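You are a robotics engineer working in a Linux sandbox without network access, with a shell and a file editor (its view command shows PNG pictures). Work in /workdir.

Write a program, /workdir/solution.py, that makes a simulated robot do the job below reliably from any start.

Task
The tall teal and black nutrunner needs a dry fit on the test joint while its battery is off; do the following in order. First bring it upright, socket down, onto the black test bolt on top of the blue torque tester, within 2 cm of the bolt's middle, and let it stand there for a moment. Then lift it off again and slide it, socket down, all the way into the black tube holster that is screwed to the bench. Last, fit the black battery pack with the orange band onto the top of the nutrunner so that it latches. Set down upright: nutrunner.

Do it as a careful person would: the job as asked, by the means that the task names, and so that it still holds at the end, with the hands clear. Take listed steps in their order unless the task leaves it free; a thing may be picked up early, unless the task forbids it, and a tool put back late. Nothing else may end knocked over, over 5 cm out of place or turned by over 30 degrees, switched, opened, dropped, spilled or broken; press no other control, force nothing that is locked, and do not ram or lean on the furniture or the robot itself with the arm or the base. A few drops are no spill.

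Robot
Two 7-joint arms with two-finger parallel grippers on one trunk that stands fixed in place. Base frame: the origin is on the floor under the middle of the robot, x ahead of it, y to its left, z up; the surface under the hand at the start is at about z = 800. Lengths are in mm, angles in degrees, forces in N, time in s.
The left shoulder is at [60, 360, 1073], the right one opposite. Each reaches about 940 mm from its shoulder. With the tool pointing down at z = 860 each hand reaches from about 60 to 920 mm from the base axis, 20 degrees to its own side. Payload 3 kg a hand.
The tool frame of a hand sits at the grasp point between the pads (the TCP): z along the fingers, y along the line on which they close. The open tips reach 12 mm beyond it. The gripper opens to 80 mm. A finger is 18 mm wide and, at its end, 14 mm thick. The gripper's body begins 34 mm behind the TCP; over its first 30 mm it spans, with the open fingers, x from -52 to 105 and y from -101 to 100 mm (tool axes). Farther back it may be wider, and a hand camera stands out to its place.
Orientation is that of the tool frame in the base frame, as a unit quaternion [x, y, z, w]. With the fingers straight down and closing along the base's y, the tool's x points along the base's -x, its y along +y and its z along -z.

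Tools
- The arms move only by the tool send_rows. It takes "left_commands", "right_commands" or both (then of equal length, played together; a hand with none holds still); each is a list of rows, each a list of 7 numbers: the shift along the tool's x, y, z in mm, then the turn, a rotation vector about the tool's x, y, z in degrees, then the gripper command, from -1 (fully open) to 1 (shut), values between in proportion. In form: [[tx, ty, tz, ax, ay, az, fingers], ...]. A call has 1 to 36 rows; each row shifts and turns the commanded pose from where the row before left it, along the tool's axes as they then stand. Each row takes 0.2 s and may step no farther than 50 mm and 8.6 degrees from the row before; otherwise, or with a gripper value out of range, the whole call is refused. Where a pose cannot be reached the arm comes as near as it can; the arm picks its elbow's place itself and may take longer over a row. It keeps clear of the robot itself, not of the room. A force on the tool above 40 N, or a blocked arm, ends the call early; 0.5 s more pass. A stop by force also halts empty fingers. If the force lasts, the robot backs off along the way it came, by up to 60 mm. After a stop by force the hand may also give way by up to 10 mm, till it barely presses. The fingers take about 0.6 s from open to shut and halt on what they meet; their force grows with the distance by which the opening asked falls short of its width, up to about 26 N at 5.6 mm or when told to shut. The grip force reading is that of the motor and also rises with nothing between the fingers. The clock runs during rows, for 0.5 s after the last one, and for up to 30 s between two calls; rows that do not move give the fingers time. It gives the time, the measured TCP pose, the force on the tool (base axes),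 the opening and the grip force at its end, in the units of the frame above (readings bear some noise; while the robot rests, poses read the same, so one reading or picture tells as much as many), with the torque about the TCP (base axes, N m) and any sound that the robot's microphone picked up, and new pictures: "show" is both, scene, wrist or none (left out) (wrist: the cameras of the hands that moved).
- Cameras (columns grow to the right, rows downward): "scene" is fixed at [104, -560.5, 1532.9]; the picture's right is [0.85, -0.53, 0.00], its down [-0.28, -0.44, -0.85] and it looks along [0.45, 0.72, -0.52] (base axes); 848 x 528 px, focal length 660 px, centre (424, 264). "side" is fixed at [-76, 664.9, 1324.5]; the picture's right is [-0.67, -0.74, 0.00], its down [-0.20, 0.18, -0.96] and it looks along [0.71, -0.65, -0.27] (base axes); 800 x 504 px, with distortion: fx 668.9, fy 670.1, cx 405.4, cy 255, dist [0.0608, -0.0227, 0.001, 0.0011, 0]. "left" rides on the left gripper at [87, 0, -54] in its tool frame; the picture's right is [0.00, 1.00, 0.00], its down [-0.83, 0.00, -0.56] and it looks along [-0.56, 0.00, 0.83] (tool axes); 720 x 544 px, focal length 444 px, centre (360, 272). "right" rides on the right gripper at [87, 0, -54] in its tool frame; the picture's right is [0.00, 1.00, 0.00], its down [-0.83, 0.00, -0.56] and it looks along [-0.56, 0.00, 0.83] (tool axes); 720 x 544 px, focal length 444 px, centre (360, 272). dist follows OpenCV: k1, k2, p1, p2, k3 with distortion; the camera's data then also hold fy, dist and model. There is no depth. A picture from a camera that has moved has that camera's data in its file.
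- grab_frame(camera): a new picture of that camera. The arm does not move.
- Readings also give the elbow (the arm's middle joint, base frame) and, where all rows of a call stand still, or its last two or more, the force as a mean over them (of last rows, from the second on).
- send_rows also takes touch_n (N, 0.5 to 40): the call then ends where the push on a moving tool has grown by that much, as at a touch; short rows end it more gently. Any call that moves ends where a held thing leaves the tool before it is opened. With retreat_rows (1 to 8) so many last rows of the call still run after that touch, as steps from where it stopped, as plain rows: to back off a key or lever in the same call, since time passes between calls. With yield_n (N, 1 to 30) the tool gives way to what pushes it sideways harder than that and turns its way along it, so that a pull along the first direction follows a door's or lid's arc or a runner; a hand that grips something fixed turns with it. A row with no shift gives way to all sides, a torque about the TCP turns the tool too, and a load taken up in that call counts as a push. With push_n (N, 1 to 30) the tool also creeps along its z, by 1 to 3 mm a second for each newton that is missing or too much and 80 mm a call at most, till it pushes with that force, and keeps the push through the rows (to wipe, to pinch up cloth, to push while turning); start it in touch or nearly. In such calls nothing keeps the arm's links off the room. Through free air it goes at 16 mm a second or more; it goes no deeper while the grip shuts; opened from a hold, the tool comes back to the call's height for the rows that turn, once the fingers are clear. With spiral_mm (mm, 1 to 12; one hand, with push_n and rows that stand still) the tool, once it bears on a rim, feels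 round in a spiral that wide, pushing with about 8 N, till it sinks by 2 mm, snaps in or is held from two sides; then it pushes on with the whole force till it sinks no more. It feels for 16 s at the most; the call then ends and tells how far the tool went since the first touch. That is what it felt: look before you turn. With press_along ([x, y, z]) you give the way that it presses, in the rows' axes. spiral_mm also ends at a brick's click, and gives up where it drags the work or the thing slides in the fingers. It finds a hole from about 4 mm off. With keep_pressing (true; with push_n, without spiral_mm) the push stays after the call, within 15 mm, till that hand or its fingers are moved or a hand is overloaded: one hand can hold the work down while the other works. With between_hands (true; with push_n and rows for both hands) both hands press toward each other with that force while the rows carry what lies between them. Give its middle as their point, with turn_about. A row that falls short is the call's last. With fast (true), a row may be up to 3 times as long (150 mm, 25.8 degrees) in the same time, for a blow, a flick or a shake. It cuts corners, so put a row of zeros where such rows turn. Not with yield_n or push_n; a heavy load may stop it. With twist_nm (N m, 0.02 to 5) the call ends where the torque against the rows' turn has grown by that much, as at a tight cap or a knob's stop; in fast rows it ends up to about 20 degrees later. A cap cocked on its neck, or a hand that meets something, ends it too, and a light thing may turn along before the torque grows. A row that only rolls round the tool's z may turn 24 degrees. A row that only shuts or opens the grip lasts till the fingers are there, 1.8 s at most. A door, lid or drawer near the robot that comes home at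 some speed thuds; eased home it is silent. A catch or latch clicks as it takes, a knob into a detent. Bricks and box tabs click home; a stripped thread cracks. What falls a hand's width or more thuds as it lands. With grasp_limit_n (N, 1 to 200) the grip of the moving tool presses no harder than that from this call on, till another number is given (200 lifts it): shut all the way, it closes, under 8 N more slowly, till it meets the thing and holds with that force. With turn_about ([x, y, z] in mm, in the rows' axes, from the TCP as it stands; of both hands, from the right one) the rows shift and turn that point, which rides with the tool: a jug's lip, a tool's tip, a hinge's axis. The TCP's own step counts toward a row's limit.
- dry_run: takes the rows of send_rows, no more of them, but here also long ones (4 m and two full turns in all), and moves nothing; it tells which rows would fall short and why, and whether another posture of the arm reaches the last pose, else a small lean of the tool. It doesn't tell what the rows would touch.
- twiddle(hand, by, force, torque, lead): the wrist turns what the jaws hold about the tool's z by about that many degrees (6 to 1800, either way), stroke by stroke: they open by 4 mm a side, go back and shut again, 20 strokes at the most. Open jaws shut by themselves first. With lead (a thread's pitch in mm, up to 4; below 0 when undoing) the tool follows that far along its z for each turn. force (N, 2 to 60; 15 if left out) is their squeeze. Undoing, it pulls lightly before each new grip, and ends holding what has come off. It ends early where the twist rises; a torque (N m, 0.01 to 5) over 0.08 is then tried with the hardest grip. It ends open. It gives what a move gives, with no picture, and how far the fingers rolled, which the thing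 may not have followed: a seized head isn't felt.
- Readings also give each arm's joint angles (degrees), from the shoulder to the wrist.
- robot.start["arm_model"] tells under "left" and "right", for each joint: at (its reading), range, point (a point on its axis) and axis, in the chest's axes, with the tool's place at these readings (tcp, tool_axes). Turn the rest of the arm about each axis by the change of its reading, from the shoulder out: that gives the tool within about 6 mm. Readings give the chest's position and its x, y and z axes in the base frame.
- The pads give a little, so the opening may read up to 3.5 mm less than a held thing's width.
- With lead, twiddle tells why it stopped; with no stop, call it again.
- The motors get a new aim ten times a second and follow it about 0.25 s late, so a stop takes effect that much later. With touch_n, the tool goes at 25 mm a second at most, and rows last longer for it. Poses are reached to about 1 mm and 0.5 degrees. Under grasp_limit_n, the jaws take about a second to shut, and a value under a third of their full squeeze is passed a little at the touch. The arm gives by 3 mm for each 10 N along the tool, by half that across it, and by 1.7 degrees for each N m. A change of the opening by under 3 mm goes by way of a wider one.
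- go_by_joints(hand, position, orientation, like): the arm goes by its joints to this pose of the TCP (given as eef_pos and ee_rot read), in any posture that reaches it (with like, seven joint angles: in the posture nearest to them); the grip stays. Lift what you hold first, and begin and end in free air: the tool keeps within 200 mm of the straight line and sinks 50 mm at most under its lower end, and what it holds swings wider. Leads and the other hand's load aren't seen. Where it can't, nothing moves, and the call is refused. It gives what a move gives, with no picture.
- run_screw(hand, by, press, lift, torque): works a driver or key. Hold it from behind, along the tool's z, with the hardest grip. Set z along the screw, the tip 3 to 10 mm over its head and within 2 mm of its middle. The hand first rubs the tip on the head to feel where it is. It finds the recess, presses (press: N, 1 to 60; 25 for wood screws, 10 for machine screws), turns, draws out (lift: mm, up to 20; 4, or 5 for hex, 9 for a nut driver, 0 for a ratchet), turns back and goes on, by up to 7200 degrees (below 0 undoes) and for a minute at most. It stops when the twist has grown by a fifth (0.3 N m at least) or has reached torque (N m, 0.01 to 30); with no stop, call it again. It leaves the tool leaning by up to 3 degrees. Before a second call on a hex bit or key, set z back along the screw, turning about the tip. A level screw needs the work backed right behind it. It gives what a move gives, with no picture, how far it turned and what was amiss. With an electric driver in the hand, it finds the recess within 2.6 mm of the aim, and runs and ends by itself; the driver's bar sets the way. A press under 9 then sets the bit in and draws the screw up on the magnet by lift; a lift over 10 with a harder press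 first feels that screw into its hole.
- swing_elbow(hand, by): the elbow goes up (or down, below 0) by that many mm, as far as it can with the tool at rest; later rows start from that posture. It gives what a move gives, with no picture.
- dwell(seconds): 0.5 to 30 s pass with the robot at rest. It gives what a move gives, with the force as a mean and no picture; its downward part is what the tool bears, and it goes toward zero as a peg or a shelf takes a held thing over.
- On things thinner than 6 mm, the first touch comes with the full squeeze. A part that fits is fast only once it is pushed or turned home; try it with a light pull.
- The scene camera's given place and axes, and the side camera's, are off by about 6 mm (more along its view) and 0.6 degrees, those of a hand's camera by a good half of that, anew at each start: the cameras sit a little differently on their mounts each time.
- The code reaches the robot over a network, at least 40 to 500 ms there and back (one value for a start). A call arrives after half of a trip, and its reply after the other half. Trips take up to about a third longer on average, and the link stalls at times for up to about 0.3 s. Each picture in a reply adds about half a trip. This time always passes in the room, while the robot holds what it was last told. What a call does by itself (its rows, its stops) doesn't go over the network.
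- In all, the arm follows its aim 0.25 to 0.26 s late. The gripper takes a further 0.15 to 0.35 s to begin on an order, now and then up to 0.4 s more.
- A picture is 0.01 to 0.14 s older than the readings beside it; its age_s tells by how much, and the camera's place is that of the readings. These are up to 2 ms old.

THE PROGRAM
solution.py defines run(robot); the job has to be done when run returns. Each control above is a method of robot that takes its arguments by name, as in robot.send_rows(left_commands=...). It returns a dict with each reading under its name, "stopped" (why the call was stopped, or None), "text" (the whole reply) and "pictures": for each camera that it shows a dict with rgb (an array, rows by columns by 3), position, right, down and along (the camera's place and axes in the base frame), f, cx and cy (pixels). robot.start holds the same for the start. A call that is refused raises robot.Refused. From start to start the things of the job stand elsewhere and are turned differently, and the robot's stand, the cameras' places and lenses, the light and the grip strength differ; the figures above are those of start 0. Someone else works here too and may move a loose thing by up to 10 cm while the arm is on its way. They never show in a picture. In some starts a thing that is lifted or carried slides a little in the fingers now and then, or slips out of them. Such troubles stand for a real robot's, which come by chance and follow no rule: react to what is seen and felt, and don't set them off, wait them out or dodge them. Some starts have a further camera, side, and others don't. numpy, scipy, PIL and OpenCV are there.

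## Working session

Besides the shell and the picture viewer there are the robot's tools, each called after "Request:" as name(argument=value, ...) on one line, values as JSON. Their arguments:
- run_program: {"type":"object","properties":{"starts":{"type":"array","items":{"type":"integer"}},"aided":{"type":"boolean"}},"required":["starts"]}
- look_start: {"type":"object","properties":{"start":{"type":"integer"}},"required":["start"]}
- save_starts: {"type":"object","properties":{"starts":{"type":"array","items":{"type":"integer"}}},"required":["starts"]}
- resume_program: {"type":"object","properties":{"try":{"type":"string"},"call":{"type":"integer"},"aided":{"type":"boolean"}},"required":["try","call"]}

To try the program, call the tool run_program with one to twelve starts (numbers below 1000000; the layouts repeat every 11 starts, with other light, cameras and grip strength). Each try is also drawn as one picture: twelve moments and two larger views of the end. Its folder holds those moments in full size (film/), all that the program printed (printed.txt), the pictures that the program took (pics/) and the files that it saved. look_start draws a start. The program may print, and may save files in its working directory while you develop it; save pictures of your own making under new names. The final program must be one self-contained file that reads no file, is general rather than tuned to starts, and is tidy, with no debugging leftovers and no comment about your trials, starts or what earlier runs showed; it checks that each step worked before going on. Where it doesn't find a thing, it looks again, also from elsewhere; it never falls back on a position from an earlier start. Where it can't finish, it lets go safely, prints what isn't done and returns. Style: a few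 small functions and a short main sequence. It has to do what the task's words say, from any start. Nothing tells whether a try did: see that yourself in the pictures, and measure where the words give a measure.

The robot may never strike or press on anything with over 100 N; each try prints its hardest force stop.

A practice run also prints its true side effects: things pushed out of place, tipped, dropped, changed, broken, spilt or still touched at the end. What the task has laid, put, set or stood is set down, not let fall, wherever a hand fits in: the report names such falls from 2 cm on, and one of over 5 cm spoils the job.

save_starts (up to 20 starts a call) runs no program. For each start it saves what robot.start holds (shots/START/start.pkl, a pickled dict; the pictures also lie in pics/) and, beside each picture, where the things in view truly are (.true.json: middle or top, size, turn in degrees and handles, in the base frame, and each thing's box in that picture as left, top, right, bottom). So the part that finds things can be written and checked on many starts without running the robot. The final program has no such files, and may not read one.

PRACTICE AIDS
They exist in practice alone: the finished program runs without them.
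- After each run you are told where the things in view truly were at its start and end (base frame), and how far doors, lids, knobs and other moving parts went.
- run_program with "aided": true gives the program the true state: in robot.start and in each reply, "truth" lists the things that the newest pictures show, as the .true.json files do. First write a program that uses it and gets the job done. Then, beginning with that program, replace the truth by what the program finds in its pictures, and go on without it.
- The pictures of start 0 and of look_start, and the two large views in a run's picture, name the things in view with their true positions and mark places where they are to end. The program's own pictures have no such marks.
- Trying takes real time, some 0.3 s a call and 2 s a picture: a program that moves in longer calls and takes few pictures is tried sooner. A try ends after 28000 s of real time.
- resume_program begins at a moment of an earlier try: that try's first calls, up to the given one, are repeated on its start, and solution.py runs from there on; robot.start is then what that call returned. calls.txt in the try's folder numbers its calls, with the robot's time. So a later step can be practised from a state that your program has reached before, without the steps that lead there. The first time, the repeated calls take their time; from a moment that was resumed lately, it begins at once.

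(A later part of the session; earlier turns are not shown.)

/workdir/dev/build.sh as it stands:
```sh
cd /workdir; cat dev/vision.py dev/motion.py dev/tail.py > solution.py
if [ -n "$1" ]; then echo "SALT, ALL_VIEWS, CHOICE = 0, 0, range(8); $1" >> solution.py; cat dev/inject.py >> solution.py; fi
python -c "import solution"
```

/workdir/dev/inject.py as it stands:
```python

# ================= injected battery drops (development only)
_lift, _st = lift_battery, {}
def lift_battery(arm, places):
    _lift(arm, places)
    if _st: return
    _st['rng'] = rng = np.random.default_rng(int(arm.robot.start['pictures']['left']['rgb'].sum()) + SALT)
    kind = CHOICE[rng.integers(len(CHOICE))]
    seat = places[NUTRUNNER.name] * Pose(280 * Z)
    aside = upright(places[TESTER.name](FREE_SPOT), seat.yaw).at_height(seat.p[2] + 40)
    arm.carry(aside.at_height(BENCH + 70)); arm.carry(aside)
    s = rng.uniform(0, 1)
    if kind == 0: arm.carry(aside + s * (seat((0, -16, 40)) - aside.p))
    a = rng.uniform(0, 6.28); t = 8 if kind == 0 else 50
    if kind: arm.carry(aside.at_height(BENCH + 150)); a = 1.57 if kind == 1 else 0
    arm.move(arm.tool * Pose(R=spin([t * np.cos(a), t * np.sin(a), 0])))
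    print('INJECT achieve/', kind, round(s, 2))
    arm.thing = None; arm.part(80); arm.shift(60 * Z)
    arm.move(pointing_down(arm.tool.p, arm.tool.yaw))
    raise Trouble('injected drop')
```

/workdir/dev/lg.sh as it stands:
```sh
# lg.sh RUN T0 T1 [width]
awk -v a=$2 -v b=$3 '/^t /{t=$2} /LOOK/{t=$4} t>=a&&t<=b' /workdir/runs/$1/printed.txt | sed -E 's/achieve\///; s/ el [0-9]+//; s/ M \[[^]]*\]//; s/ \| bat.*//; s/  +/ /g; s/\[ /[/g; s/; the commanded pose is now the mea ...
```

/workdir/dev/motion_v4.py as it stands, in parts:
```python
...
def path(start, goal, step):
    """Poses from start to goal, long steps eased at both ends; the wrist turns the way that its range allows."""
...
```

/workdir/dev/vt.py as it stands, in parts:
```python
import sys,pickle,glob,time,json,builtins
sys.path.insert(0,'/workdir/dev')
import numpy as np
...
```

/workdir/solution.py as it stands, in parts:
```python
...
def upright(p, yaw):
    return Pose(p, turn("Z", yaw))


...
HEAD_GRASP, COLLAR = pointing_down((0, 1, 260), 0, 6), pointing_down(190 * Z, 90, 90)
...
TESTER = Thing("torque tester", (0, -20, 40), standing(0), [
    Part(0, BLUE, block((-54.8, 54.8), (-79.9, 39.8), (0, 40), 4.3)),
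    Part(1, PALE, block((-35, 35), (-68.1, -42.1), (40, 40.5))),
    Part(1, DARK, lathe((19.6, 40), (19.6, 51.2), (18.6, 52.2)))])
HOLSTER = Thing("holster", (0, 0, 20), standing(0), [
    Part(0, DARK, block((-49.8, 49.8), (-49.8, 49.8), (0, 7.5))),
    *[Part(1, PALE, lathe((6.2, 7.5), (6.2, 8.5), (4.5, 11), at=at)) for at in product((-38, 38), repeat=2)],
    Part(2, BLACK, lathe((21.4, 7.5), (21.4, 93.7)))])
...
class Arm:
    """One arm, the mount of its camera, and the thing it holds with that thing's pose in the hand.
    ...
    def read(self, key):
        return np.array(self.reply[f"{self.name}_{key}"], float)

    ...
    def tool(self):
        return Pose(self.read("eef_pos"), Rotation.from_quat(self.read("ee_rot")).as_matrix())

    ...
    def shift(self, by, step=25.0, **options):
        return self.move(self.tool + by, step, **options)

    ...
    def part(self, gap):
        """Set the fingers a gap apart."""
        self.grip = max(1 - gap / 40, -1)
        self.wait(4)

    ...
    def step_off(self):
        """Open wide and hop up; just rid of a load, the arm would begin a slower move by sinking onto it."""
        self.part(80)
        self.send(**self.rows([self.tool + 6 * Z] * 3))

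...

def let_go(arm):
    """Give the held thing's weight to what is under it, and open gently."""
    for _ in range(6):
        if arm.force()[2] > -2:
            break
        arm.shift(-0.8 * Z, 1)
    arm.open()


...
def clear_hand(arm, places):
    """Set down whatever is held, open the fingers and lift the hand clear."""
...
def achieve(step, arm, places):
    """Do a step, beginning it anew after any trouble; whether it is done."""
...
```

View /workdir/runs/061_start122/film.png

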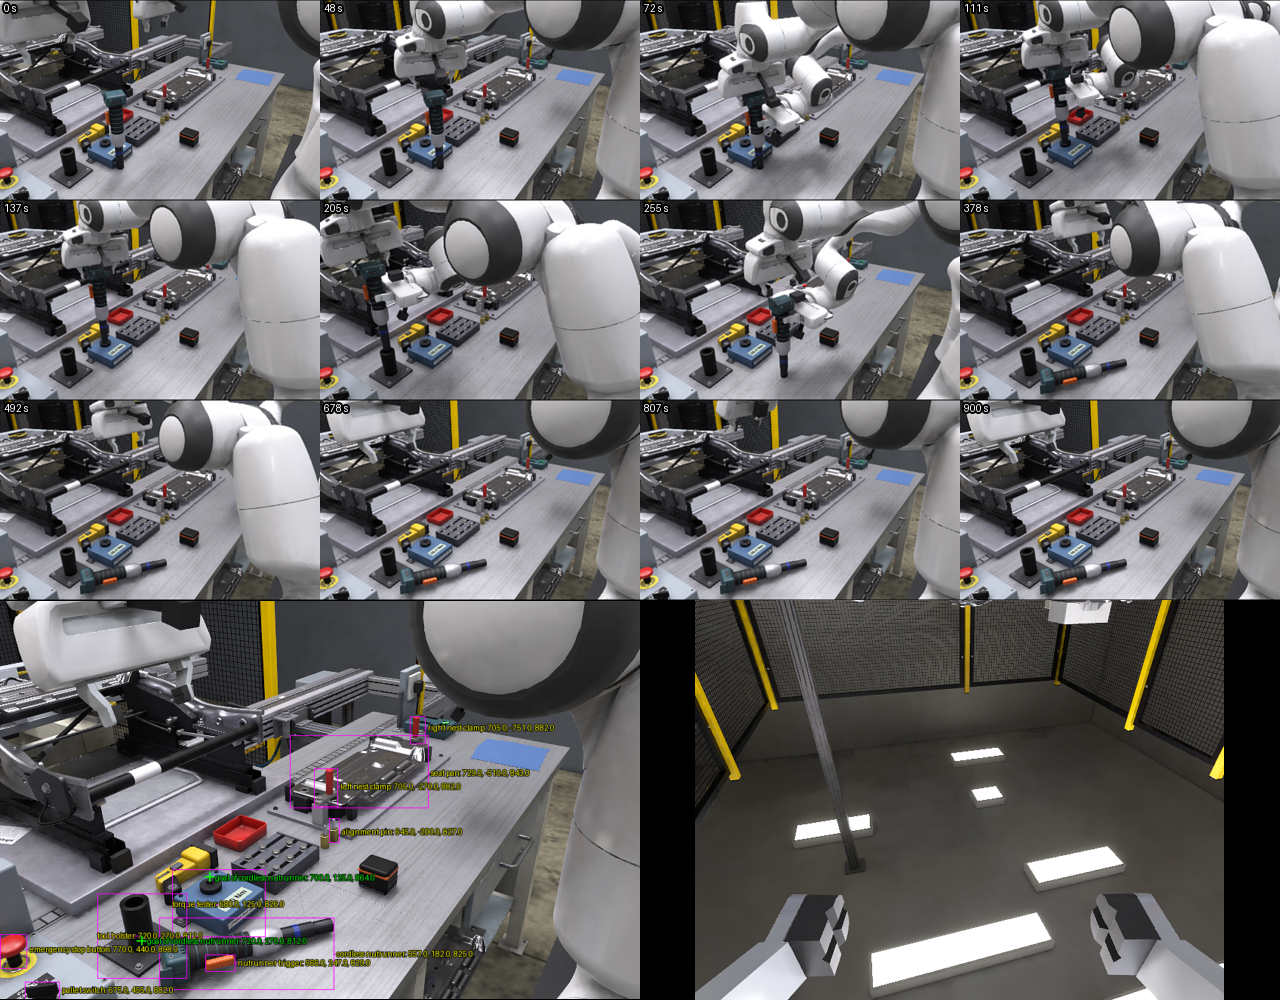

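```bash
cd /workdir && sh dev/lg.sh 061_start122 188 300 270 | head -90
```

```text
 LOOK 19 t 188.0 lift_nutrunner/bring/look_at_load | cor [702.0, 125.0, 1049.0] -29.0 0
 near 0.79 47 [702.7 123.6 910. ] yaw -27.8 tilt 0.4
 held [11.9 49.4 266.5] 0.79
t 192.4 holster/bring/carry/move [702. 126.8 1181.1] yaw -29 F [-0.2 -0.1 -8.1] gap 65.1 36.5 | other F [0.3 0.1 -0.1] gap 46.2 [36 30 -3 93 135 43 -142]
t 195.0 bring/carry/move [702.7 223.4 1179. ] yaw -23 F [0.1 0.5 -8.7] gap 65.1 37.0 | other F [-0.8 0.1 -0.1] gap 46.2 [40 42 -1 74 128 39 -134]
 LOOK 20 t 195.8 holster/bring/look_at_load | cor [702.0, 223.0, 1047.0] -22.0 0
 near 0.81 6 [700.7 224.3 907.3] yaw -22.2 tilt 0.4
 held [13.1 49.3 266.9] 1.25
t 198.5 bring/carry/move [702.7 223.8 1179.5] yaw -22 F [0.2 0. -8.2] gap 65.1 36.7 | other F [-0.4 -0.3 0.3] gap 46.2 [40 42 -1 74 128 39 -134]
t 200.9 holster/bring/carry/move [720.8 269.8 1175.1] yaw -22 F [-0.5 0.5 -8.8] gap 64.5 34.0 | other F [-0.5 -0.3 1.6] gap 46.2 [43 54 -2 54 123 33 -126]
 LOOK 21 t 201.7 lower_into/bring/look_at_load | cor [722.0, 260.0, 1045.0] -21.0 4
 near 0.81 15 [724.7 250.9 905.4] yaw -21.6 tilt 4.1
 held [2.5 34.8 268.1] 17.95
t 204.8 holster/bring/carry/move [720.5 270.4 1174.1] yaw -22 F [0. 0.1 -8.3] gap 64.5 33.3 | other F [0.2 -0.3 0.4] gap 46.0 [43 54 -2 54 124 33 -126]
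 LOOK 22 t 205.6 lower_into/bring/look_at_load | cor [720.0, 269.0, 1043.0] -21.0 0
 near 0.78 61 [719.4 268.6 904.1] yaw -21.2 tilt 0.5
 held [3.3 34.6 267.8] 0.86
t 210.7 holster/bring/carry/move [720.9 269.8 1174. ] yaw -21 F [-0.2 0.3 -8.6] gap 64.5 33.3 | other F [0. 0.5 -0.2] gap 46.0 [43 54 -2 55 124 33 -126]
t 213.2 holster/shift/move/move [720.8 269.5 1163.5] yaw -21 F [0.2 0.5 -8.2] gap 64.5 32.9 STOP ['stopped in row 10 (left hand): touch'] | other F [-0.4 -0.2 -0.2] gap 46.0 [43 55 -2 54 124 34 -127]
 probe [-2.3 2. 33.8]
t 215.6 holster/bring/carry/move [722.1 269.3 1173. ] yaw -22 F [-0.2 0.1 -8.5] gap 64.5 33.3 | other F [0.4 -0.1 -0.3] gap 46.0 [43 54 -2 55 123 33 -127]
 LOOK 23 t 216.4 lower_into/bring/look_at_load | cor [722.0, 270.0, 1042.0] -22.0 1
 near 0.78 58 [722.5 270.3 903.2] yaw -21.6 tilt 0.4
 held [3. 34. 267.7] 0.73
t 221.1 holster/bring/carry/move [720.9 269.7 1174.1] yaw -22 F [-0.2 -0. -8.6] gap 64.5 33.0 | other F [0. 0. -0.3] gap 46.0 [43 54 -2 54 123 33 -127]
t 223.4 holster/shift/move/move [721.2 269.4 1163.6] yaw -21 F [0.2 1. -0.4] gap 65.7 0.1 STOP ['stopped in row 9 (left hand): touch'] | other F [0.3 0.8 -7.6] gap 46.0 [43 55 -2 54 124 33 -128]
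 probe [-0.4 -2.9 34.2]
t 225.8 holster/bring/carry/move [720.7 270.5 1173.4] yaw -21 F [0.1 0. 0.1] gap 0.0 27.8 | other F [0.8 0.7 -8.3] gap 46.0 [43 54 -2 54 124 33 -127]
Trouble: the nutrunner slipped out of the left hand.
t 227.8 catch/hold/wait [719.3 270.2 1094.4] yaw 68 F [0.4 1.3 -4.1] gap 40.8 37.1 [43 54 -2 54 124 33 -127]
t 230.2 catch/shift/move [720.8 270.5 1198.7] yaw -21 F [0. 0.1 0.1] gap 0.0 27.4 
t 232.2 catch/part/wait [720.9 270.7 1198.4] yaw -22 F [-0.1 0.1 0.1] gap 79.6 0.1 
t 234.6 catch/put_down/move [719.3 270.2 1143.9] yaw 68 F [0.3 0.2 -8. ] gap 40.7 37.0 | other F [-0.1 -1. 0. ] gap 79.6 [44 52 -3 52 118 30 -119]
t 238.4 catch/put_down/move [516.2 143.2 1143.8] yaw 73 F [-0.2 0. -8.3] gap 40.7 37.1 | other F [0.5 0.2 -0.1] gap 79.6 [39 6 4 121 136 46 -146]
t 241.0 catch/put_down/move [515.2 143.2 1053.4] yaw 73 F [-0.1 -0.2 -8.4] gap 40.7 37.2 | other F [0.5 0.6 0. ] gap 79.6 [38 14 3 123 140 55 -155]
t 243.3 clear_hand/catch/bring/carry/move [514.9 143.3 1053.6] yaw 73 F [0.1 0.3 -8.1] gap 40.7 37.4 | other F [0.3 -1.4 0. ] gap 79.6 [38 14 3 123 140 54 -155]
 LOOK 24 t 244.1 clear_hand/put_down/bring/look_at_load | cor [514.0, 139.0, 966.0] -17.0 1
 near 0.81 0 [515. 139.7 825.9] yaw -17.1 tilt 0.3
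 held [227.8 -0.5 -3.3] 2.70
t 246.6 clear_hand/catch/bring/carry/move [515.4 148.1 1053.1] yaw 73 F [-0.2 -0.2 -8.3] gap 40.7 36.6 | other F [0.2 -0.4 0.7] gap 79.6 [39 15 3 122 140 54 -155]
 LOOK 25 t 247.6 clear_hand/put_down/bring/look_at_load | cor [515.0, 144.0, 965.0] -17.0 1
 near 0.85 0 [515.5 144.2 825.2] yaw -17.1 tilt 0.3
 held [227.9 -0.2 -3.4] 0.27
t 250.2 clear_hand/catch/bring/carry/move [515.7 148.2 1052.6] yaw 73 F [0.1 -0.3 -8.4] gap 40.7 37.1 | other F [0.5 -0.6 0.9] gap 79.6 [39 15 3 122 140 53 -155]
t 253.2 clear_hand/catch/shift/move/move [515.3 148.2 1027.7] yaw 73 F [-0.4 0.3 -5.1] gap 40.7 36.7 STOP ['stopped in row 12 (right hand): touch'] | other F [0.1 -0.2 0. ] gap 79.6 [38 17 3 122 141 56 -157]
t 254.6 clear_hand/catch/let_go/force/wait [515.3 148.2 1027.7] yaw 73 F [-0.1 -0.2 -5.7] gap 40.7 37.7 | other F [0.3 -0.2 -0.6] gap 79.6 [38 17 3 122 141 56 -157]
t 256.0 clear_hand/catch/let_go/shift/move [515.3 148.2 1027.7] yaw 73 F [-0.2 0.4 -5.8] gap 40.7 37.0 | other F [1.2 0.3 0. ] gap 79.6 [38 17 3 122 141 56 -157]
t 257.4 clear_hand/catch/let_go/force/wait [515.3 148.2 1027.7] yaw 73 F [-0.1 -0. -5.9] gap 40.7 37.2 | other F [-0.3 0.2 0.1] gap 79.6 [38 17 3 122 141 56 -157]
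t 258.6 clear_hand/catch/let_go/shift/move [515.3 148.2 1027.7] yaw 73 F [-0.2 -0.1 -2.3] gap 40.7 37.1 | other F [0.1 0.5 0.1] gap 79.6 [38 17 3 122 141 56 -157]
t 259.9 clear_hand/catch/let_go/force/wait [515.2 148.2 1027.7] yaw 73 F [-0.4 0.1 -1.1] gap 40.7 37.5 | other F [0.2 -0.4 0.5] gap 79.6 [38 17 3 122 141 56 -157]
t 261.1 clear_hand/catch/let_go/open/wait [515.2 148.2 1027.6] yaw 73 F [-0.4 -0.1 -0.5] gap 41.2 11.9 | other F [0.3 -0.2 0.9] gap 79.6 [38 17 3 122 141 56 -157]
t 262.3 clear_hand/catch/let_go/open/wait [515.2 148.2 1027.6] yaw 73 F [-0.3 -0.1 -0.5] gap 41.2 4.9 | other F [0.3 0.2 -0.4] gap 79.6 [38 17 3 122 141 56 -157]
t 263.5 clear_hand/catch/let_go/open/wait [515.2 148.2 1027.6] yaw 73 F [0.1 -0.1 -0.2] gap 41.2 3.9 | other F [0.2 -0.5 0.2] gap 79.6 [38 17 3 122 141 56 -157]
t 266.1 clear_hand/catch/put_down/open/part/wait [515.3 148.4 1027.8] yaw 73 F [-0.2 -0.1 -1.2] gap 43.8 0.1 | other F [0.4 -0.6 -0.4] gap 79.6 [38 17 3 122 141 56 -156]
t 267.9 clear_hand/catch/put_down/open/part/wait [515.3 148.3 1027.6] yaw 73 F [-0.1 -0.2 -1. ] gap 73.7 0.2 | other F [1.3 -0.5 -0.1] gap 79.6 [38 17 3 122 141 55 -157]
t 269.5 clear_hand/catch/step_off/part/wait [515.3 148.2 1027.6] yaw 73 F [0.1 -0.1 -0.5] gap 79.6 0.1 | other F [-0.2 0.5 -0.7] gap 79.6 [38 17 3 122 141 55 -157]
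t 270.6 catch/put_down/step_off [515.8 147.8 1030.7] yaw 73 F [-0.1 0.9 -6.7] gap 79.6 0.1 | other F [-0.8 -0.4 0.4] gap 79.6 [38 17 3 122 141 56 -156]
t 274.2 clear_hand/put_down/shift/move [495.4 81.4 1031.7] yaw 73 F [0.1 0.8 -6. ] gap 79.6 0.0 | other F [-0.4 0.7 -0.2] gap 79.6 [35 9 2 135 137 61 -156]
t 275.6 clear_hand/catch/rise/part/wait [495.4 81.4 1031.7] yaw 73 F [0.2 0.6 -6.1] gap 79.6 0.0 | other F [-0.2 0.7 0.3] gap 79.6 [35 9 2 135 137 61 -156]
t 282.0 clear_hand/put_down/rise/move [495.1 80.5 1171.1] yaw 73 F [-0.7 -1.6 -0.5] gap 79.6 0.1 | other F [-0.1 1.8 1.2] gap 79.6 [36 -5 3 131 130 48 -141]
t 283.4 withdraw/part/wait [495.1 80.5 1171.1] yaw 73 F [-0.9 -2.2 -0.7] gap 79.6 0.0 [36 -5 3 131 130 48 -141]
t 286.6 withdraw/shift/move [463.1 -23.6 1171.8] yaw 73 F [-0. 0.3 0.1] gap 79.6 0.0 [31 -20 -2 147 121 54 -136]
t 289.0 clear_hand/withdraw [560.4 -479. 1129.7] yaw 15 F [0.2 -0.1 0.3] gap 79.6 0.0 [1 -21 -23 150 129 49 -150]
t 290.4 rise/part/wait [515.6 144.5 1119.4] yaw -17 F [0.1 -0. 0. ] gap 79.6 0.2 
t 293.8 clear_hand/rise/move [515. 144.6 1170.2] yaw -17 F [0. -0. -0.1] gap 79.6 0.1 
t 296.8 holster/find/lookouts/move [420.2 141. 1389.6] yaw -0 F [-0.1 -0.1 0.6] gap 79.6 0.2 
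 LOOK 26 t 297.6 lift_nutrunner/find/lookouts | cor [557.0, 182.0, 825.0] 56.0 86
 fit nutrunner 0.36 0.35 [532.9 208.4 854.8] yaw -89.2 tilt 0.0
```

```bash
cd /workdir && sh dev/lg.sh 061_start124 112 160 250 | cut -c1-220; grep -n " 259.9\| 263.5\| 266.1\| 225.8" runs/061_start122/calls.txt; cat dev/state.py; cat /tmp/r93.py
```

```text
t 113.5 clear_hand/catch/bring/carry/move [563.4 88.3 1053.4] yaw 75 F [-0.3 0.1 -8.6] gap 40.2 32.4 | other F [0. -0.2 0.7] gap 80.1 [34 14 -1 122 128 57 -148]
t 116.7 clear_hand/catch/shift/move/move [564. 88.7 1027.6] yaw 75 F [0.2 0.3 -5.3] gap 40.2 31.9 STOP ['stopped in row 13 (right hand): touch'] | other F [1.1 0.7 -0.1] gap 80.1 [33 17 -1 122 129 59 -150]
t 118.1 clear_hand/catch/let_go/force/wait [563.9 88.7 1027.6] yaw 75 F [-0. -0. -5.4] gap 40.2 31.4 | other F [0.1 -0.4 -0.2] gap 80.1 [33 17 -1 122 129 59 -150]
t 119.4 clear_hand/catch/let_go/shift/move [563.9 88.7 1027.6] yaw 75 F [-0.4 0.1 -5.8] gap 40.2 31.9 | other F [-0.1 0.8 0. ] gap 80.1 [33 17 -1 122 129 59 -150]
t 120.8 clear_hand/catch/let_go/force/wait [563.9 88.7 1027.6] yaw 75 F [0.3 -0.1 -5.5] gap 40.2 32.4 | other F [0.1 0.1 0.2] gap 80.1 [33 17 -1 122 129 59 -150]
t 122.0 clear_hand/catch/let_go/shift/move [563.6 88.3 1027.6] yaw 75 F [0.2 0. -2.6] gap 40.2 31.3 | other F [-0.9 0.1 -0.3] gap 80.1 [33 17 -1 122 129 59 -150]
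t 123.3 clear_hand/catch/let_go/force/wait [563.5 88.2 1027.6] yaw 75 F [0.5 0. -0.8] gap 40.2 31.7 | other F [-0.3 0.1 0.1] gap 80.1 [33 17 -1 122 129 59 -150]
t 124.5 clear_hand/catch/let_go/open/wait [563.6 88.2 1027.5] yaw 75 F [0.1 0.2 -0.4] gap 40.3 13.0 | other F [-0.7 -0.2 -0.5] gap 80.1 [33 17 -1 122 129 59 -150]
t 125.7 clear_hand/catch/let_go/open/wait [563.9 88.3 1027.3] yaw 75 F [-0. -0.1 0. ] gap 40.3 7.1 | other F [-0.6 0.2 -0.6] gap 80.1 [33 17 -1 122 129 59 -150]
t 126.8 clear_hand/catch/let_go/open/wait [563.9 88.3 1027.3] yaw 75 F [0.4 0. 0.1] gap 40.3 3.7 | other F [-0.1 -0.2 -0.3] gap 80.1 [33 17 -1 122 129 59 -150]
t 130.0 clear_hand/catch/put_down/open/part/wait [564.1 88.5 1027.1] yaw 75 F [0. 0.1 -0.5] gap 45.3 0.0 | other F [-0.3 -0.2 -1.1] gap 80.1 [33 17 -1 122 129 59 -150]
t 131.8 clear_hand/catch/put_down/open/part/wait [564.1 88.5 1027.1] yaw 75 F [0.1 -0.1 0.2] gap 74.3 0.2 | other F [0. 0.1 -0.1] gap 80.1 [33 17 -1 122 129 59 -150]
t 133.5 clear_hand/catch/step_off/part/wait [564.1 88.5 1027.1] yaw 75 F [0. -0.2 -0. ] gap 79.7 0.1 | other F [-0.6 -0.2 -0.5] gap 80.1 [33 17 -1 122 129 59 -150]
t 134.7 catch/put_down/step_off [564. 88.3 1032.5] yaw 75 F [0.1 -0.1 -0.1] gap 79.7 0.1 | other F [0.4 0. -0.2] gap 80.1 [33 17 0 122 129 59 -150]
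t 138.2 clear_hand/put_down/shift/move [545.2 21. 1034.8] yaw 75 F [-0. -0.2 0.3] gap 79.7 0.0 | other F [-0.4 -0.3 0. ] gap 80.1 [30 10 -3 132 124 64 -150]
t 139.6 clear_hand/catch/rise/part/wait [545.2 21. 1034.8] yaw 75 F [-0. -0.1 0. ] gap 79.7 0.1 | other F [-1. 0.8 0. ] gap 80.1 [30 10 -3 132 124 64 -150]
t 146.0 clear_hand/put_down/rise/move [545.4 20.7 1168.9] yaw 75 F [-0.1 0.3 -0.1] gap 79.7 0.1 | other F [-0.8 0.2 0. ] gap 80.1 [30 -4 -2 130 117 54 -134]
t 147.3 withdraw/part/wait [545.4 20.7 1168.8] yaw 75 F [0.1 -0.1 -0.1] gap 79.7 0.0 [30 -4 -2 130 117 54 -134]
t 150.5 withdraw/shift/move [516.8 -85.4 1173.1] yaw 75 F [0.1 0.1 -0.1] gap 79.7 0.1 [24 -16 -8 142 107 62 -131]
t 152.0 clear_hand/withdraw [558.8 -480.8 1130. ] yaw 15 F [-0.2 0.7 0.1] gap 79.7 0.0 [1 -21 -23 151 129 49 -150]
t 153.3 rise/part/wait [565.2 94.2 1119.1] yaw -23 F [0.3 -0.2 0.1] gap 80.1 0.1 
t 156.7 clear_hand/rise/move [564.7 94.2 1170.3] yaw -23 F [-0.1 -0.2 -0. ] gap 80.1 0.1 
t 159.9 dry_fit/find/lookouts/move [420.8 139.9 1389.5] yaw -0 F [-0.2 -0. 0.3] gap 80.1 0.1 
99:99 225.8 s send_rows
116:116 259.9 s send_rows
119:119 263.5 s send_rows
120:120 266.1 s send_rows
# prints python source with the mount and held pose of a saved shot
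import sys,pickle,numpy as np
p=pickle.load(open(f'/workdir/runs/{sys.argv[1]}/shot_{int(sys.argv[2]):03d}.pkl','rb'))
f=lambda q:f'Pose({q[0].tolist()}, np.array({q[1].tolist()}))' if q else 'None'
print('\nMOUNT0 =',f(p['mount'])); print('HELD0 =',f(p['held']))
def _run(robot):
    arm, guard = Arm(robot, "left"), Arm(robot, "right"); arm.other, guard.other = guard, arm
    arm.mount = MOUNT0
    places = {TESTER.name: upright((750.2,125.1,800.4), -89.8), HOLSTER.name: upright((769.9,270.4,800.3), 0.1), NUTRUNNER.name: Pose((770,270,815.4), turn('XZ', -0.6, -23.1))}
    print(achieve(fit_battery, arm, places))
```

```bash
cd /workdir && sh dev/build.sh && python dev/state.py 061_start122 25 >> solution.py && cat >> solution.py <<'EOF'
def _run(robot):
    arm, guard = Arm(robot, "left"), Arm(robot, "right"); arm.other, guard.other = guard, arm
    arm.mount = MOUNT0
    def snap(k):
        for cam in ('left', 'side', 'scene'):
            r = robot.grab_frame(camera=cam)
            cv2.imwrite(f'x_{k}_{cam}.png', r['pictures'][cam]['rgb'][..., ::-1])
        print(k, [t for t in r.get('truth') or [] if t['name'] == 'cordless nutrunner'])
    snap(0)
    guard.part(guard.read("finger_gap") + 4.5); snap(1)
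    guard.part(74); snap(2)
    guard.step_off(); snap(3)
EOF
```

```text
(no output)
```

Request:
resume_program(try="061_start122", call=119, aided=true)

```text
start 122: the program ran to its end; ended at 272 s after 16 calls; force stops 0; side effects: nutrunner is still touched; picture: runs/062_start122/film.png
truly, at the start (base frame, mm): cordless nutrunner middle [606.0, 155.0, 940.0], turned -34.0 degrees; torque tester middle [680.0, 125.0, 826.0], turned -90.0 degrees; tool holster top [720.0, 270.0, 812.0], turned -90.0 degrees; direction switch middle [627.0, 134.0, 1062.0], slid to 0.0 (shut 0.0, open 12.0); nutrunner trigger middle [621.0, 177.0, 1000.0], slid to -0.0 (shut 0.0, open 6.0); pallet switch middle [675.0, 455.0, 882.0], turned to 0.0 degrees (shut 0.0, open 90.0); flange bolt middle [645.0, -85.0, 826.0], turned -44.0 degrees; flange bolt middle [645.0, -40.0, 826.0], turned -67.0 degrees; flange bolt middle [680.0, -85.0, 826.0], turned 25.0 degrees; flange bolt middle [680.0, -40.0, 826.0], turned 2.0 degrees; flange bolt middle [645.0, 5.0, 826.0], turned -90.0 degrees; left nest clamp middle [705.0, -270.0, 882.0], turned to 0.0 degrees (shut 0.0, open 100.0); flange bolt middle [680.0, 5.0, 826.0], turned -21.0 degrees; flange bolt middle [715.0, -40.0, 826.0], turned 71.0 degrees; flange bolt middle [715.0, 5.0, 826.0], turned 48.0 degrees; emergency stop button middle [770.0, 440.0, 898.0], slid to 0.0 (shut 0.0, open 8.0)
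truly, at the end (base frame, mm): cordless nutrunner middle [510.0, 130.0, 940.0], turned -17.0 degrees; torque tester middle [680.0, 125.0, 826.0], turned -90.0 degrees; tool holster top [720.0, 270.0, 812.0], turned -90.0 degrees; nutrunner trigger middle [520.0, 163.0, 996.0], slid to -0.0 (shut 0.0, open 6.0); direction switch middle [541.0, 131.0, 1062.0], slid to 0.0 (shut 0.0, open 12.0); test bolt middle [700.0, 125.0, 856.0], turned to -0.0 degrees (shut 0.0, open 790.0); flange bolt middle [645.0, 5.0, 826.0], turned -90.0 degrees; flange bolt middle [680.0, 5.0, 826.0], turned -21.0 degrees; flange bolt middle [645.0, -40.0, 826.0], turned -67.0 degrees; flange bolt middle [715.0, 5.0, 826.0], turned 48.0 degrees; battery pack middle [480.0, -100.0, 826.0], turned -90.0 degrees; bolt tray middle [680.0, -40.0, 818.0], turned -90.0 degrees; flange bolt middle [645.0, -85.0, 826.0], turned -44.0 degrees; flange bolt middle [715.0, -40.0, 826.0], turned 71.0 degrees; scanner trigger middle [815.0, 102.0, 834.0], slid to -0.0 (shut 0.0, open 4.0); barcode scanner middle [803.0, 94.0, 821.0], turned -90.0 degrees
truly, parts that move: direction switch slides from 0 (shut) to 12 (open) mm: 0 at the start, 0 to 0.1 on the way, 0 at the end; nutrunner trigger slides from 0 (shut) to 6 (open) mm: -0 at the start, -0 to -0 on the way, -0 at the end; pallet switch turns from 0 (shut) to 90 (open) degrees: 0 at the start, 0 to 0 on the way, 0 at the end; left nest clamp turns from 0 (shut) to 100 (open) degrees: 0 at the start, 0 to 0 on the way, 0 at the end; emergency stop button slides from 0 (shut) to 8 (open) mm: 0 at the start, 0 to 0 on the way, 0 at the end; right nest clamp turns from 0 (shut) to 100 (open) degrees: 0 at the start, 0 to 0 on the way, 0 at the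 end; slide switch turns from 0 (shut) to 90 (open) degrees: 0 at the start, 0 to 0 on the way, 0 at the end; test bolt turns from 0 (shut) to 790 (open) degrees: 0 at the start, 0 to 0 on the way, -0 at the end
                                                                                                                                                                                                                                                                                                                                                                                                                                                                                                                                                                                                                                                                                                                                                                                                                                                                                                                                                                                                                                                                                                                                                                                                                                                                                                                                                                                                                                                                                                                                                                                                                                                                                                                                                                                                                                                                                                                                                                                                                                                                                                                                                                                                                                                                            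                                                                                                                                                                                                                                                                                                               RETURNED
```

```bash
cd /workdir && cut -c1-330 runs/062_start122/printed.txt | head -14; python - <<'EOF'
import cv2, numpy as np
d='runs/062_start122/'
L=[cv2.imread(f'{d}x_{k}_left.png')[150:544,110:610] for k in (0,2,3)]
S=[cv2.resize(cv2.imread(f'{d}x_{k}_side.png')[190:330,290:440],(500,467),interpolation=cv2.INTER_CUBIC) for k in (0,2,3)]
cv2.imwrite('pics/a.png',np.vstack([np.hstack(L),np.hstack(S)]))
EOF
```

```text
0 [{'name': 'cordless nutrunner', 'centre': [514.0, 143.0, 940.0], 'size': [50.0, 62.0, 280.0], 'yaw': -17.0, 'tilt': 0, 'foot_top_z': [800.0, 1080.0]}]
t 266.5 part/wait [ 515.5  148.5 1027.8] yaw 73 el 1352 F [-0.2 -0.4 -1.3] M [0.04, -0.04, 0.01] gap 44.1 0.0    [  38   17    3  122  141   56 -156]
1 [{'name': 'cordless nutrunner', 'centre': [514.0, 143.0, 940.0], 'size': [50.0, 62.0, 280.0], 'yaw': -17.0, 'tilt': 0, 'foot_top_z': [800.0, 1080.0]}]
t 268.4 part/wait [ 515.5  148.2 1027.6] yaw 73 el 1352 F [-0.  -0.1 -0.7] M [0.0, -0.02, 0.01] gap 73.8 0.1    [  38   17    3  122  141   55 -157]
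2 [{'name': 'cordless nutrunner', 'centre': [514.0, 143.0, 940.0], 'size': [50.0, 62.0, 280.0], 'yaw': -17.0, 'tilt': 0, 'foot_top_z': [800.0, 1080.0]}]
t 270.4 step_off/part/wait [ 515.5  148.2 1027.6] yaw 73 el 1352 F [-0.1 -0.1 -0.1] M [-0.01, 0.03, 0.01] gap 79.8 0.1    [  38   17    3  122  141   55 -157]
t 271.6 step_off [ 515.4  148.3 1031.4] yaw 73 el 1353 F [-0.2  0.9 -6.5] M [0.2, -0.08, -0.02] gap 79.8 0.1    [  38   17    3  122  141   56 -156]
3 [{'name': 'cordless nutrunner', 'centre': [510.0, 130.0, 940.0], 'size': [50.0, 62.0, 280.0], 'yaw': -17.0, 'tilt': 7, 'foot_top_z': [798.0, 1083.0]}]
                                                                                                                                                                                                                                                                                                                                          
```

View /workdir/pics/a.png

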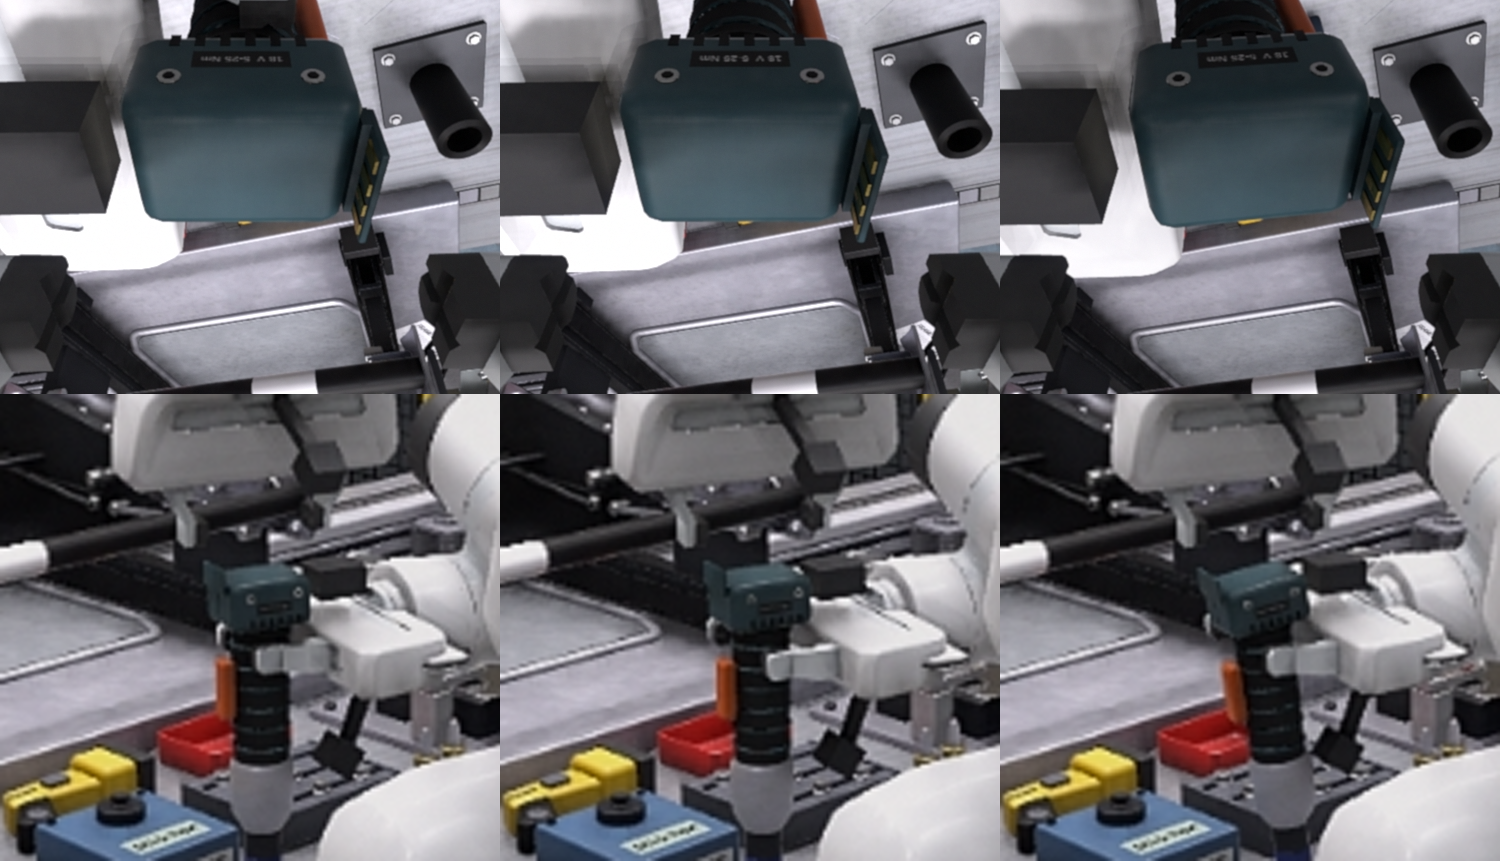

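```bash
cd /workdir && cat > /tmp/e.py <<'EOF'
import sys; sys.path.insert(0,'/workdir/dev'); from ed import *
sub(M, '''    let_go(arm)
    arm.step_off()
    arm.shift(-70 * arm.tool.R[:, 2], 8)
''', '''    let_go(arm)
    if arm.name == "right":  # The nutrunner's head overhangs this hand, so it leaves downward.
        return arm.shift(-30 * Z, 3)
    arm.step_off()
    arm.shift(-70 * arm.tool.R[:, 2], 8)
''')
EOF
python /tmp/e.py; grep " cal " runs/061_start122/printed.txt
sh dev/build.sh && python dev/state.py 061_start122 23 >> solution.py && cat >> solution.py <<'EOF'
def _run(robot):
    arm, guard = Arm(robot, "left"), Arm(robot, "right"); arm.other, guard.other = guard, arm
    arm.mount = MOUNT0
    places = {TESTER.name: upright((700,125,800.2), -90), HOLSTER.name: upright((720,270,800.2), 0)}
    guard.station, guard.grip, arm.grip = COLLAR, 1 - 46 / 40, 1
    clear_hand(arm, places)
    print(achieve(holster, arm, places))
EOF
```

```text
      cal torque tester [700.5 124.6 800.1] yaw -89.8 tilt 0.0 [93. 77. 93. 95.]
      cal holster [720.2 269.9 800.1] yaw 0.1 tilt 0.0 [100. 100.  99.  99.]
```

Request:
resume_program(try="061_start122", call=99, aided=true)

```text
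start 122: the program ran to its end; ended at 398 s after 76 calls; force stops 0; side effects: none; picture: runs/063_start122/film.png
truly, at the start (base frame, mm): cordless nutrunner middle [606.0, 155.0, 940.0], turned -34.0 degrees; torque tester middle [680.0, 125.0, 826.0], turned -90.0 degrees; tool holster top [720.0, 270.0, 812.0], turned -90.0 degrees; direction switch middle [627.0, 134.0, 1062.0], slid to 0.0 (shut 0.0, open 12.0); nutrunner trigger middle [621.0, 177.0, 1000.0], slid to -0.0 (shut 0.0, open 6.0); pallet switch middle [675.0, 455.0, 882.0], turned to 0.0 degrees (shut 0.0, open 90.0); flange bolt middle [645.0, -85.0, 826.0], turned -44.0 degrees; flange bolt middle [645.0, -40.0, 826.0], turned -67.0 degrees; flange bolt middle [680.0, -85.0, 826.0], turned 25.0 degrees; flange bolt middle [680.0, -40.0, 826.0], turned 2.0 degrees; flange bolt middle [645.0, 5.0, 826.0], turned -90.0 degrees; left nest clamp middle [705.0, -270.0, 882.0], turned to 0.0 degrees (shut 0.0, open 100.0); flange bolt middle [680.0, 5.0, 826.0], turned -21.0 degrees; flange bolt middle [715.0, -40.0, 826.0], turned 71.0 degrees; flange bolt middle [715.0, 5.0, 826.0], turned 48.0 degrees; emergency stop button middle [770.0, 440.0, 898.0], slid to 0.0 (shut 0.0, open 8.0)
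truly, at the end (base frame, mm): cordless nutrunner middle [719.0, 269.0, 956.0], turned -21.0 degrees; torque tester middle [680.0, 125.0, 826.0], turned -90.0 degrees; tool holster top [720.0, 270.0, 812.0], turned -90.0 degrees; direction switch middle [744.0, 252.0, 1078.0], slid to 0.3 (shut 0.0, open 12.0); nutrunner trigger middle [729.0, 294.0, 1016.0], slid to -0.0 (shut 0.0, open 6.0); emergency stop button middle [770.0, 440.0, 898.0], slid to 0.0 (shut 0.0, open 8.0); test bolt middle [700.0, 125.0, 856.0], turned to -0.0 degrees (shut 0.0, open 790.0); seat pan middle [729.0, -510.0, 843.0], turned -90.0 degrees; pallet switch middle [675.0, 455.0, 882.0], turned to 0.0 degrees (shut 0.0, open 90.0); left nest clamp middle [705.0, -270.0, 882.0], turned to 0.0 degrees (shut 0.0, open 100.0); scanner trigger middle [815.0, 102.0, 834.0], slid to -0.0 (shut 0.0, open 4.0); right nest clamp middle [705.0, -751.0, 882.0], turned to 0.0 degrees (shut 0.0, open 100.0); slide switch middle [675.0, 545.0, 882.0], turned to 0.0 degrees (shut 0.0, open 90.0); reset button middle [765.0, 545.0, 876.0], slid to -0.0 (shut 0.0, open 4.0); barcode scanner middle [803.0, 94.0, 821.0], turned -90.0 degrees; flange bolt middle [715.0, 5.0, 826.0], turned 48.0 degrees
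truly, parts that move: direction switch slides from 0 (shut) to 12 (open) mm: 0 at the start, 0 to 0.4 on the way, 0.3 at the end; nutrunner trigger slides from 0 (shut) to 6 (open) mm: -0 at the start, -0 to -0 on the way, -0 at the end; pallet switch turns from 0 (shut) to 90 (open) degrees: 0 at the start, 0 to 0 on the way, 0 at the end; left nest clamp turns from 0 (shut) to 100 (open) degrees: 0 at the start, 0 to 0 on the way, 0 at the end; emergency stop button slides from 0 (shut) to 8 (open) mm: 0 at the start, 0 to 0 on the way, 0 at the end; right nest clamp turns from 0 (shut) to 100 (open) degrees: 0 at the start, 0 to 0 on the way, 0 at the end; slide switch turns from 0 (shut) to 90 (open) degrees: 0 at the start, 0 to 0 on the way, 0 at the end; test bolt turns from 0 (shut) to 790 (open) degrees: 0 at the start, 0 to 0 on the way, -0 at the end
                                                                                                                                                                                                                                                                                                                                                                                                                                                                                                                                                                                                                                                                                                                                                                                                                                                                                                                                                                                                                                                                                                                                                                                                                                                                                                                                                                                                                                                                                                                                                                                    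                                                                                                                                                                                                                                                                                                                                                                                                                                                                                                                                                                                                                                                                                                                                                                                                                                                                                                                                                                                                       RETURNED
```

```bash
cd /workdir && sh dev/lg.sh 063_start122 255 300 230; python dev/brief.py 063 300; grep -l "nutrunner slipped" runs/*/printed.txt | tr '\n' ' '; cat dev/inject2.py
```

```text
t 255.9 clear_hand/catch/let_go/shift/move [517.9 149.5 1027.7] yaw 73 F [-0.1 0.2 -5.5] gap 40.6 36.2 | other F [0. -0.3 0.1] gap 79.7 [38 18 3 122 140 56 -156]
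t 257.3 clear_hand/catch/let_go/force/wait [517.8 149.5 1027.7] yaw 73 F [0. 0.2 -5.7] gap 40.6 36.1 | other F [0.9 0.5 -0.4] gap 79.7 [38 18 3 122 140 56 -156]
t 258.5 clear_hand/catch/let_go/shift/move [517.9 149.5 1027.7] yaw 73 F [0.4 -0.3 -2.3] gap 40.6 36.5 | other F [-0.6 0.7 0. ] gap 79.7 [38 18 3 122 140 56 -156]
t 259.9 clear_hand/catch/let_go/force/wait [517.9 149.5 1027.7] yaw 73 F [0.4 0.2 -0.9] gap 40.6 36.6 | other F [0.2 -0.3 -0.4] gap 79.7 [38 18 3 122 140 56 -156]
t 261.1 clear_hand/catch/let_go/open/wait [518. 149.5 1027.6] yaw 73 F [0.4 0. -0.5] gap 41.1 12.8 | other F [-0.1 -0.1 0.1] gap 79.7 [38 18 3 122 140 56 -156]
t 262.3 clear_hand/catch/let_go/open/wait [517.7 149.2 1027.6] yaw 73 F [0.4 -0.1 -0.1] gap 41.2 4.5 | other F [-0.8 -0.1 0.1] gap 79.7 [38 18 3 122 140 56 -156]
t 263.5 clear_hand/catch/let_go/open/wait [517.7 149.2 1027.6] yaw 73 F [0.5 0. -0.1] gap 41.2 3.7 | other F [0. 1.1 0.1] gap 79.7 [38 18 3 122 140 56 -156]
t 265.6 clear_hand/catch/put_down/open/part/wait [517.6 149.1 1027.5] yaw 73 F [-0.1 -0.1 -0.4] gap 46.0 0.1 | other F [-0.1 -0.8 0.2] gap 79.7 [38 18 3 122 140 56 -156]
t 267.6 clear_hand/catch/put_down/open/part/wait [517.6 149.1 1027.5] yaw 73 F [0. -0.2 -0. ] gap 74.2 0.1 | other F [-0.2 0. 0. ] gap 79.7 [38 18 3 122 140 56 -156]
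t 270.8 clear_hand/put_down/shift/move [517.2 149.3 996.5] yaw 73 F [0. 0.2 0.3] gap 74.2 0.1 | other F [-0.1 -0.5 -0.1] gap 79.7 [38 21 3 122 141 58 -159]
t 272.4 withdraw/part/wait [517.2 149.3 996.4] yaw 73 F [0.1 0.1 -0.1] gap 80.2 0.1 [38 21 3 122 141 59 -159]
t 275.6 withdraw/shift/move [485.7 43.2 996.9] yaw 73 F [-0.2 -0.3 0.1] gap 80.2 0.0 [32 10 0 140 135 68 -160]
t 278.0 clear_hand/withdraw [560.6 -479. 1129.4] yaw 15 F [0.4 0.3 -0.4] gap 80.2 0.1 [-1 -21 -22 150 129 49 -150]
t 279.4 rise/part/wait [516.8 146.6 1119.5] yaw -16 F [0.2 -0.2 -0.2] gap 79.7 0.1 
t 282.8 clear_hand/rise/move [517.1 147. 1169.9] yaw -16 F [-0.2 0.3 0. ] gap 79.7 0.2 
t 285.8 holster/find/lookouts/move [419.8 139.1 1389.1] yaw -0 F [-0. -0.2 0.2] gap 79.7 0.1 
 LOOK 2 t 286.6 lift_nutrunner/find/lookouts | cor [518.0, 145.0, 940.0] -17.0 0
 fit nutrunner 0.82 0.64 [517.7 144.8 799.7] yaw -17.0 tilt 0.0
t 295.8 holster/take_hold/reach_for/move [518.3 146.9 1170.4] yaw -17 F [0.1 0.4 0.1] gap 79.7 0.1 
 LOOK 3 t 296.6 lift_nutrunner/take_hold/reach_for | cor [518.0, 145.0, 940.0] -17.0 0
 fit nutrunner 0.81 0.58 [517.8 144.8 800.4] yaw -16.7 tilt 0.0
t 299.2 holster/take_hold/reach_for/move [518.3 146.9 1170.4] yaw -17 F [0.1 -0. -0.3] gap 79.7 0.0 
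runs/023_start6/printed.txt runs/027_start3/printed.txt runs/027_start6/printed.txt runs/031_start1/printed.txt runs/031_start3/printed.txt runs/031_start6/printed.txt runs/034_start14/printed.txt runs/034_start15/printed.txt runs/034_start16/printed.txt runs/038_start15/printed.txt runs/038_start3/printed.txt runs/038_start6/printed.txt runs/039_start6/printed.txt runs/040_start15/printed.txt runs/041_start20/printed.txt runs/041_start26/printed.txt runs/041_start29/printed.txt runs/042_start20/printed.txt runs/042_start31/printed.txt runs/042_start32/printed.txt runs/043_start39/printed.txt runs/044_start108/printed.txt runs/045_start43/printed.txt runs/045_start46/printed.txt runs/046_start217/printed.txt runs/046_start221/printed.txt runs/051_start57/printed.txt runs/051_start58/printed.txt runs/053_start71/printed.txt runs/061_start122/printed.txt runs/061_start124/printed.txt 
# ================= staged moves of things after they were sighted (development only)
_take, _st = take_hold, {}
def take_hold(arm, places, thing, pose):
    if thing.name not in _st:
        _st[thing.name] = 1
        rng = _st.setdefault('rng', np.random.default_rng(int(arm.robot.start['pictures']['left']['rgb'].sum())))
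        back = arm.tool
        _take(arm, places, thing, pose)
        t, h = places[TESTER.name].p, places[HOLSTER.name].p
        while True:
            a, d = rng.uniform(0, 6.28), rng.choice([25, 60, 100, 100])
            goal = upright(arm.load.p + (d * np.cos(a), d * np.sin(a), 0), arm.load.yaw + rng.uniform(-25, 25))
            p = goal.p
            if 355 < p[0] < t[0] - 115 and np.linalg.norm(overreach(goal * arm.held.inverse())) == 0 and (thing is BATTERY or np.linalg.norm(p[:2] - t[:2] - (-220, -225)) > 90) and (thing is NUTRUNNER or p[0] < t[0] - 135): break
        print('INJECT achieve/', thing.name[:3], d, goal.p[:2].round().astype(int))
        arm.shift(2 * Z, 1)
        arm.carry(goal + 2 * Z, 8)
        arm.shift(-10 * Z, 1, touch_n=3)
        let_go(arm); rise(arm); arm.move(back)
    _take(arm, places, thing, pose)Traceback (most recent call last):
  File "/workdir/dev/brief.py", line 13, in <module>
    elif 'put_down/let_go/open/part' in l and out[-1]!='down': out.append('down')
                                              ~~~^^^^
IndexError: list index out of range
```

```bash
cd /workdir && sed -i "s/and out\[-1\]!='down'/and out[-1:]!=['down']/" dev/brief.py && sh dev/build.sh && tail -3 solution.py | cut -c1-80
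```

```text
    try: _run(robot)
    except Exception as e: print(_tb.format_exc()); res = 'CRASH ' + repr(e)
    print(' ' * 2600, res)
```

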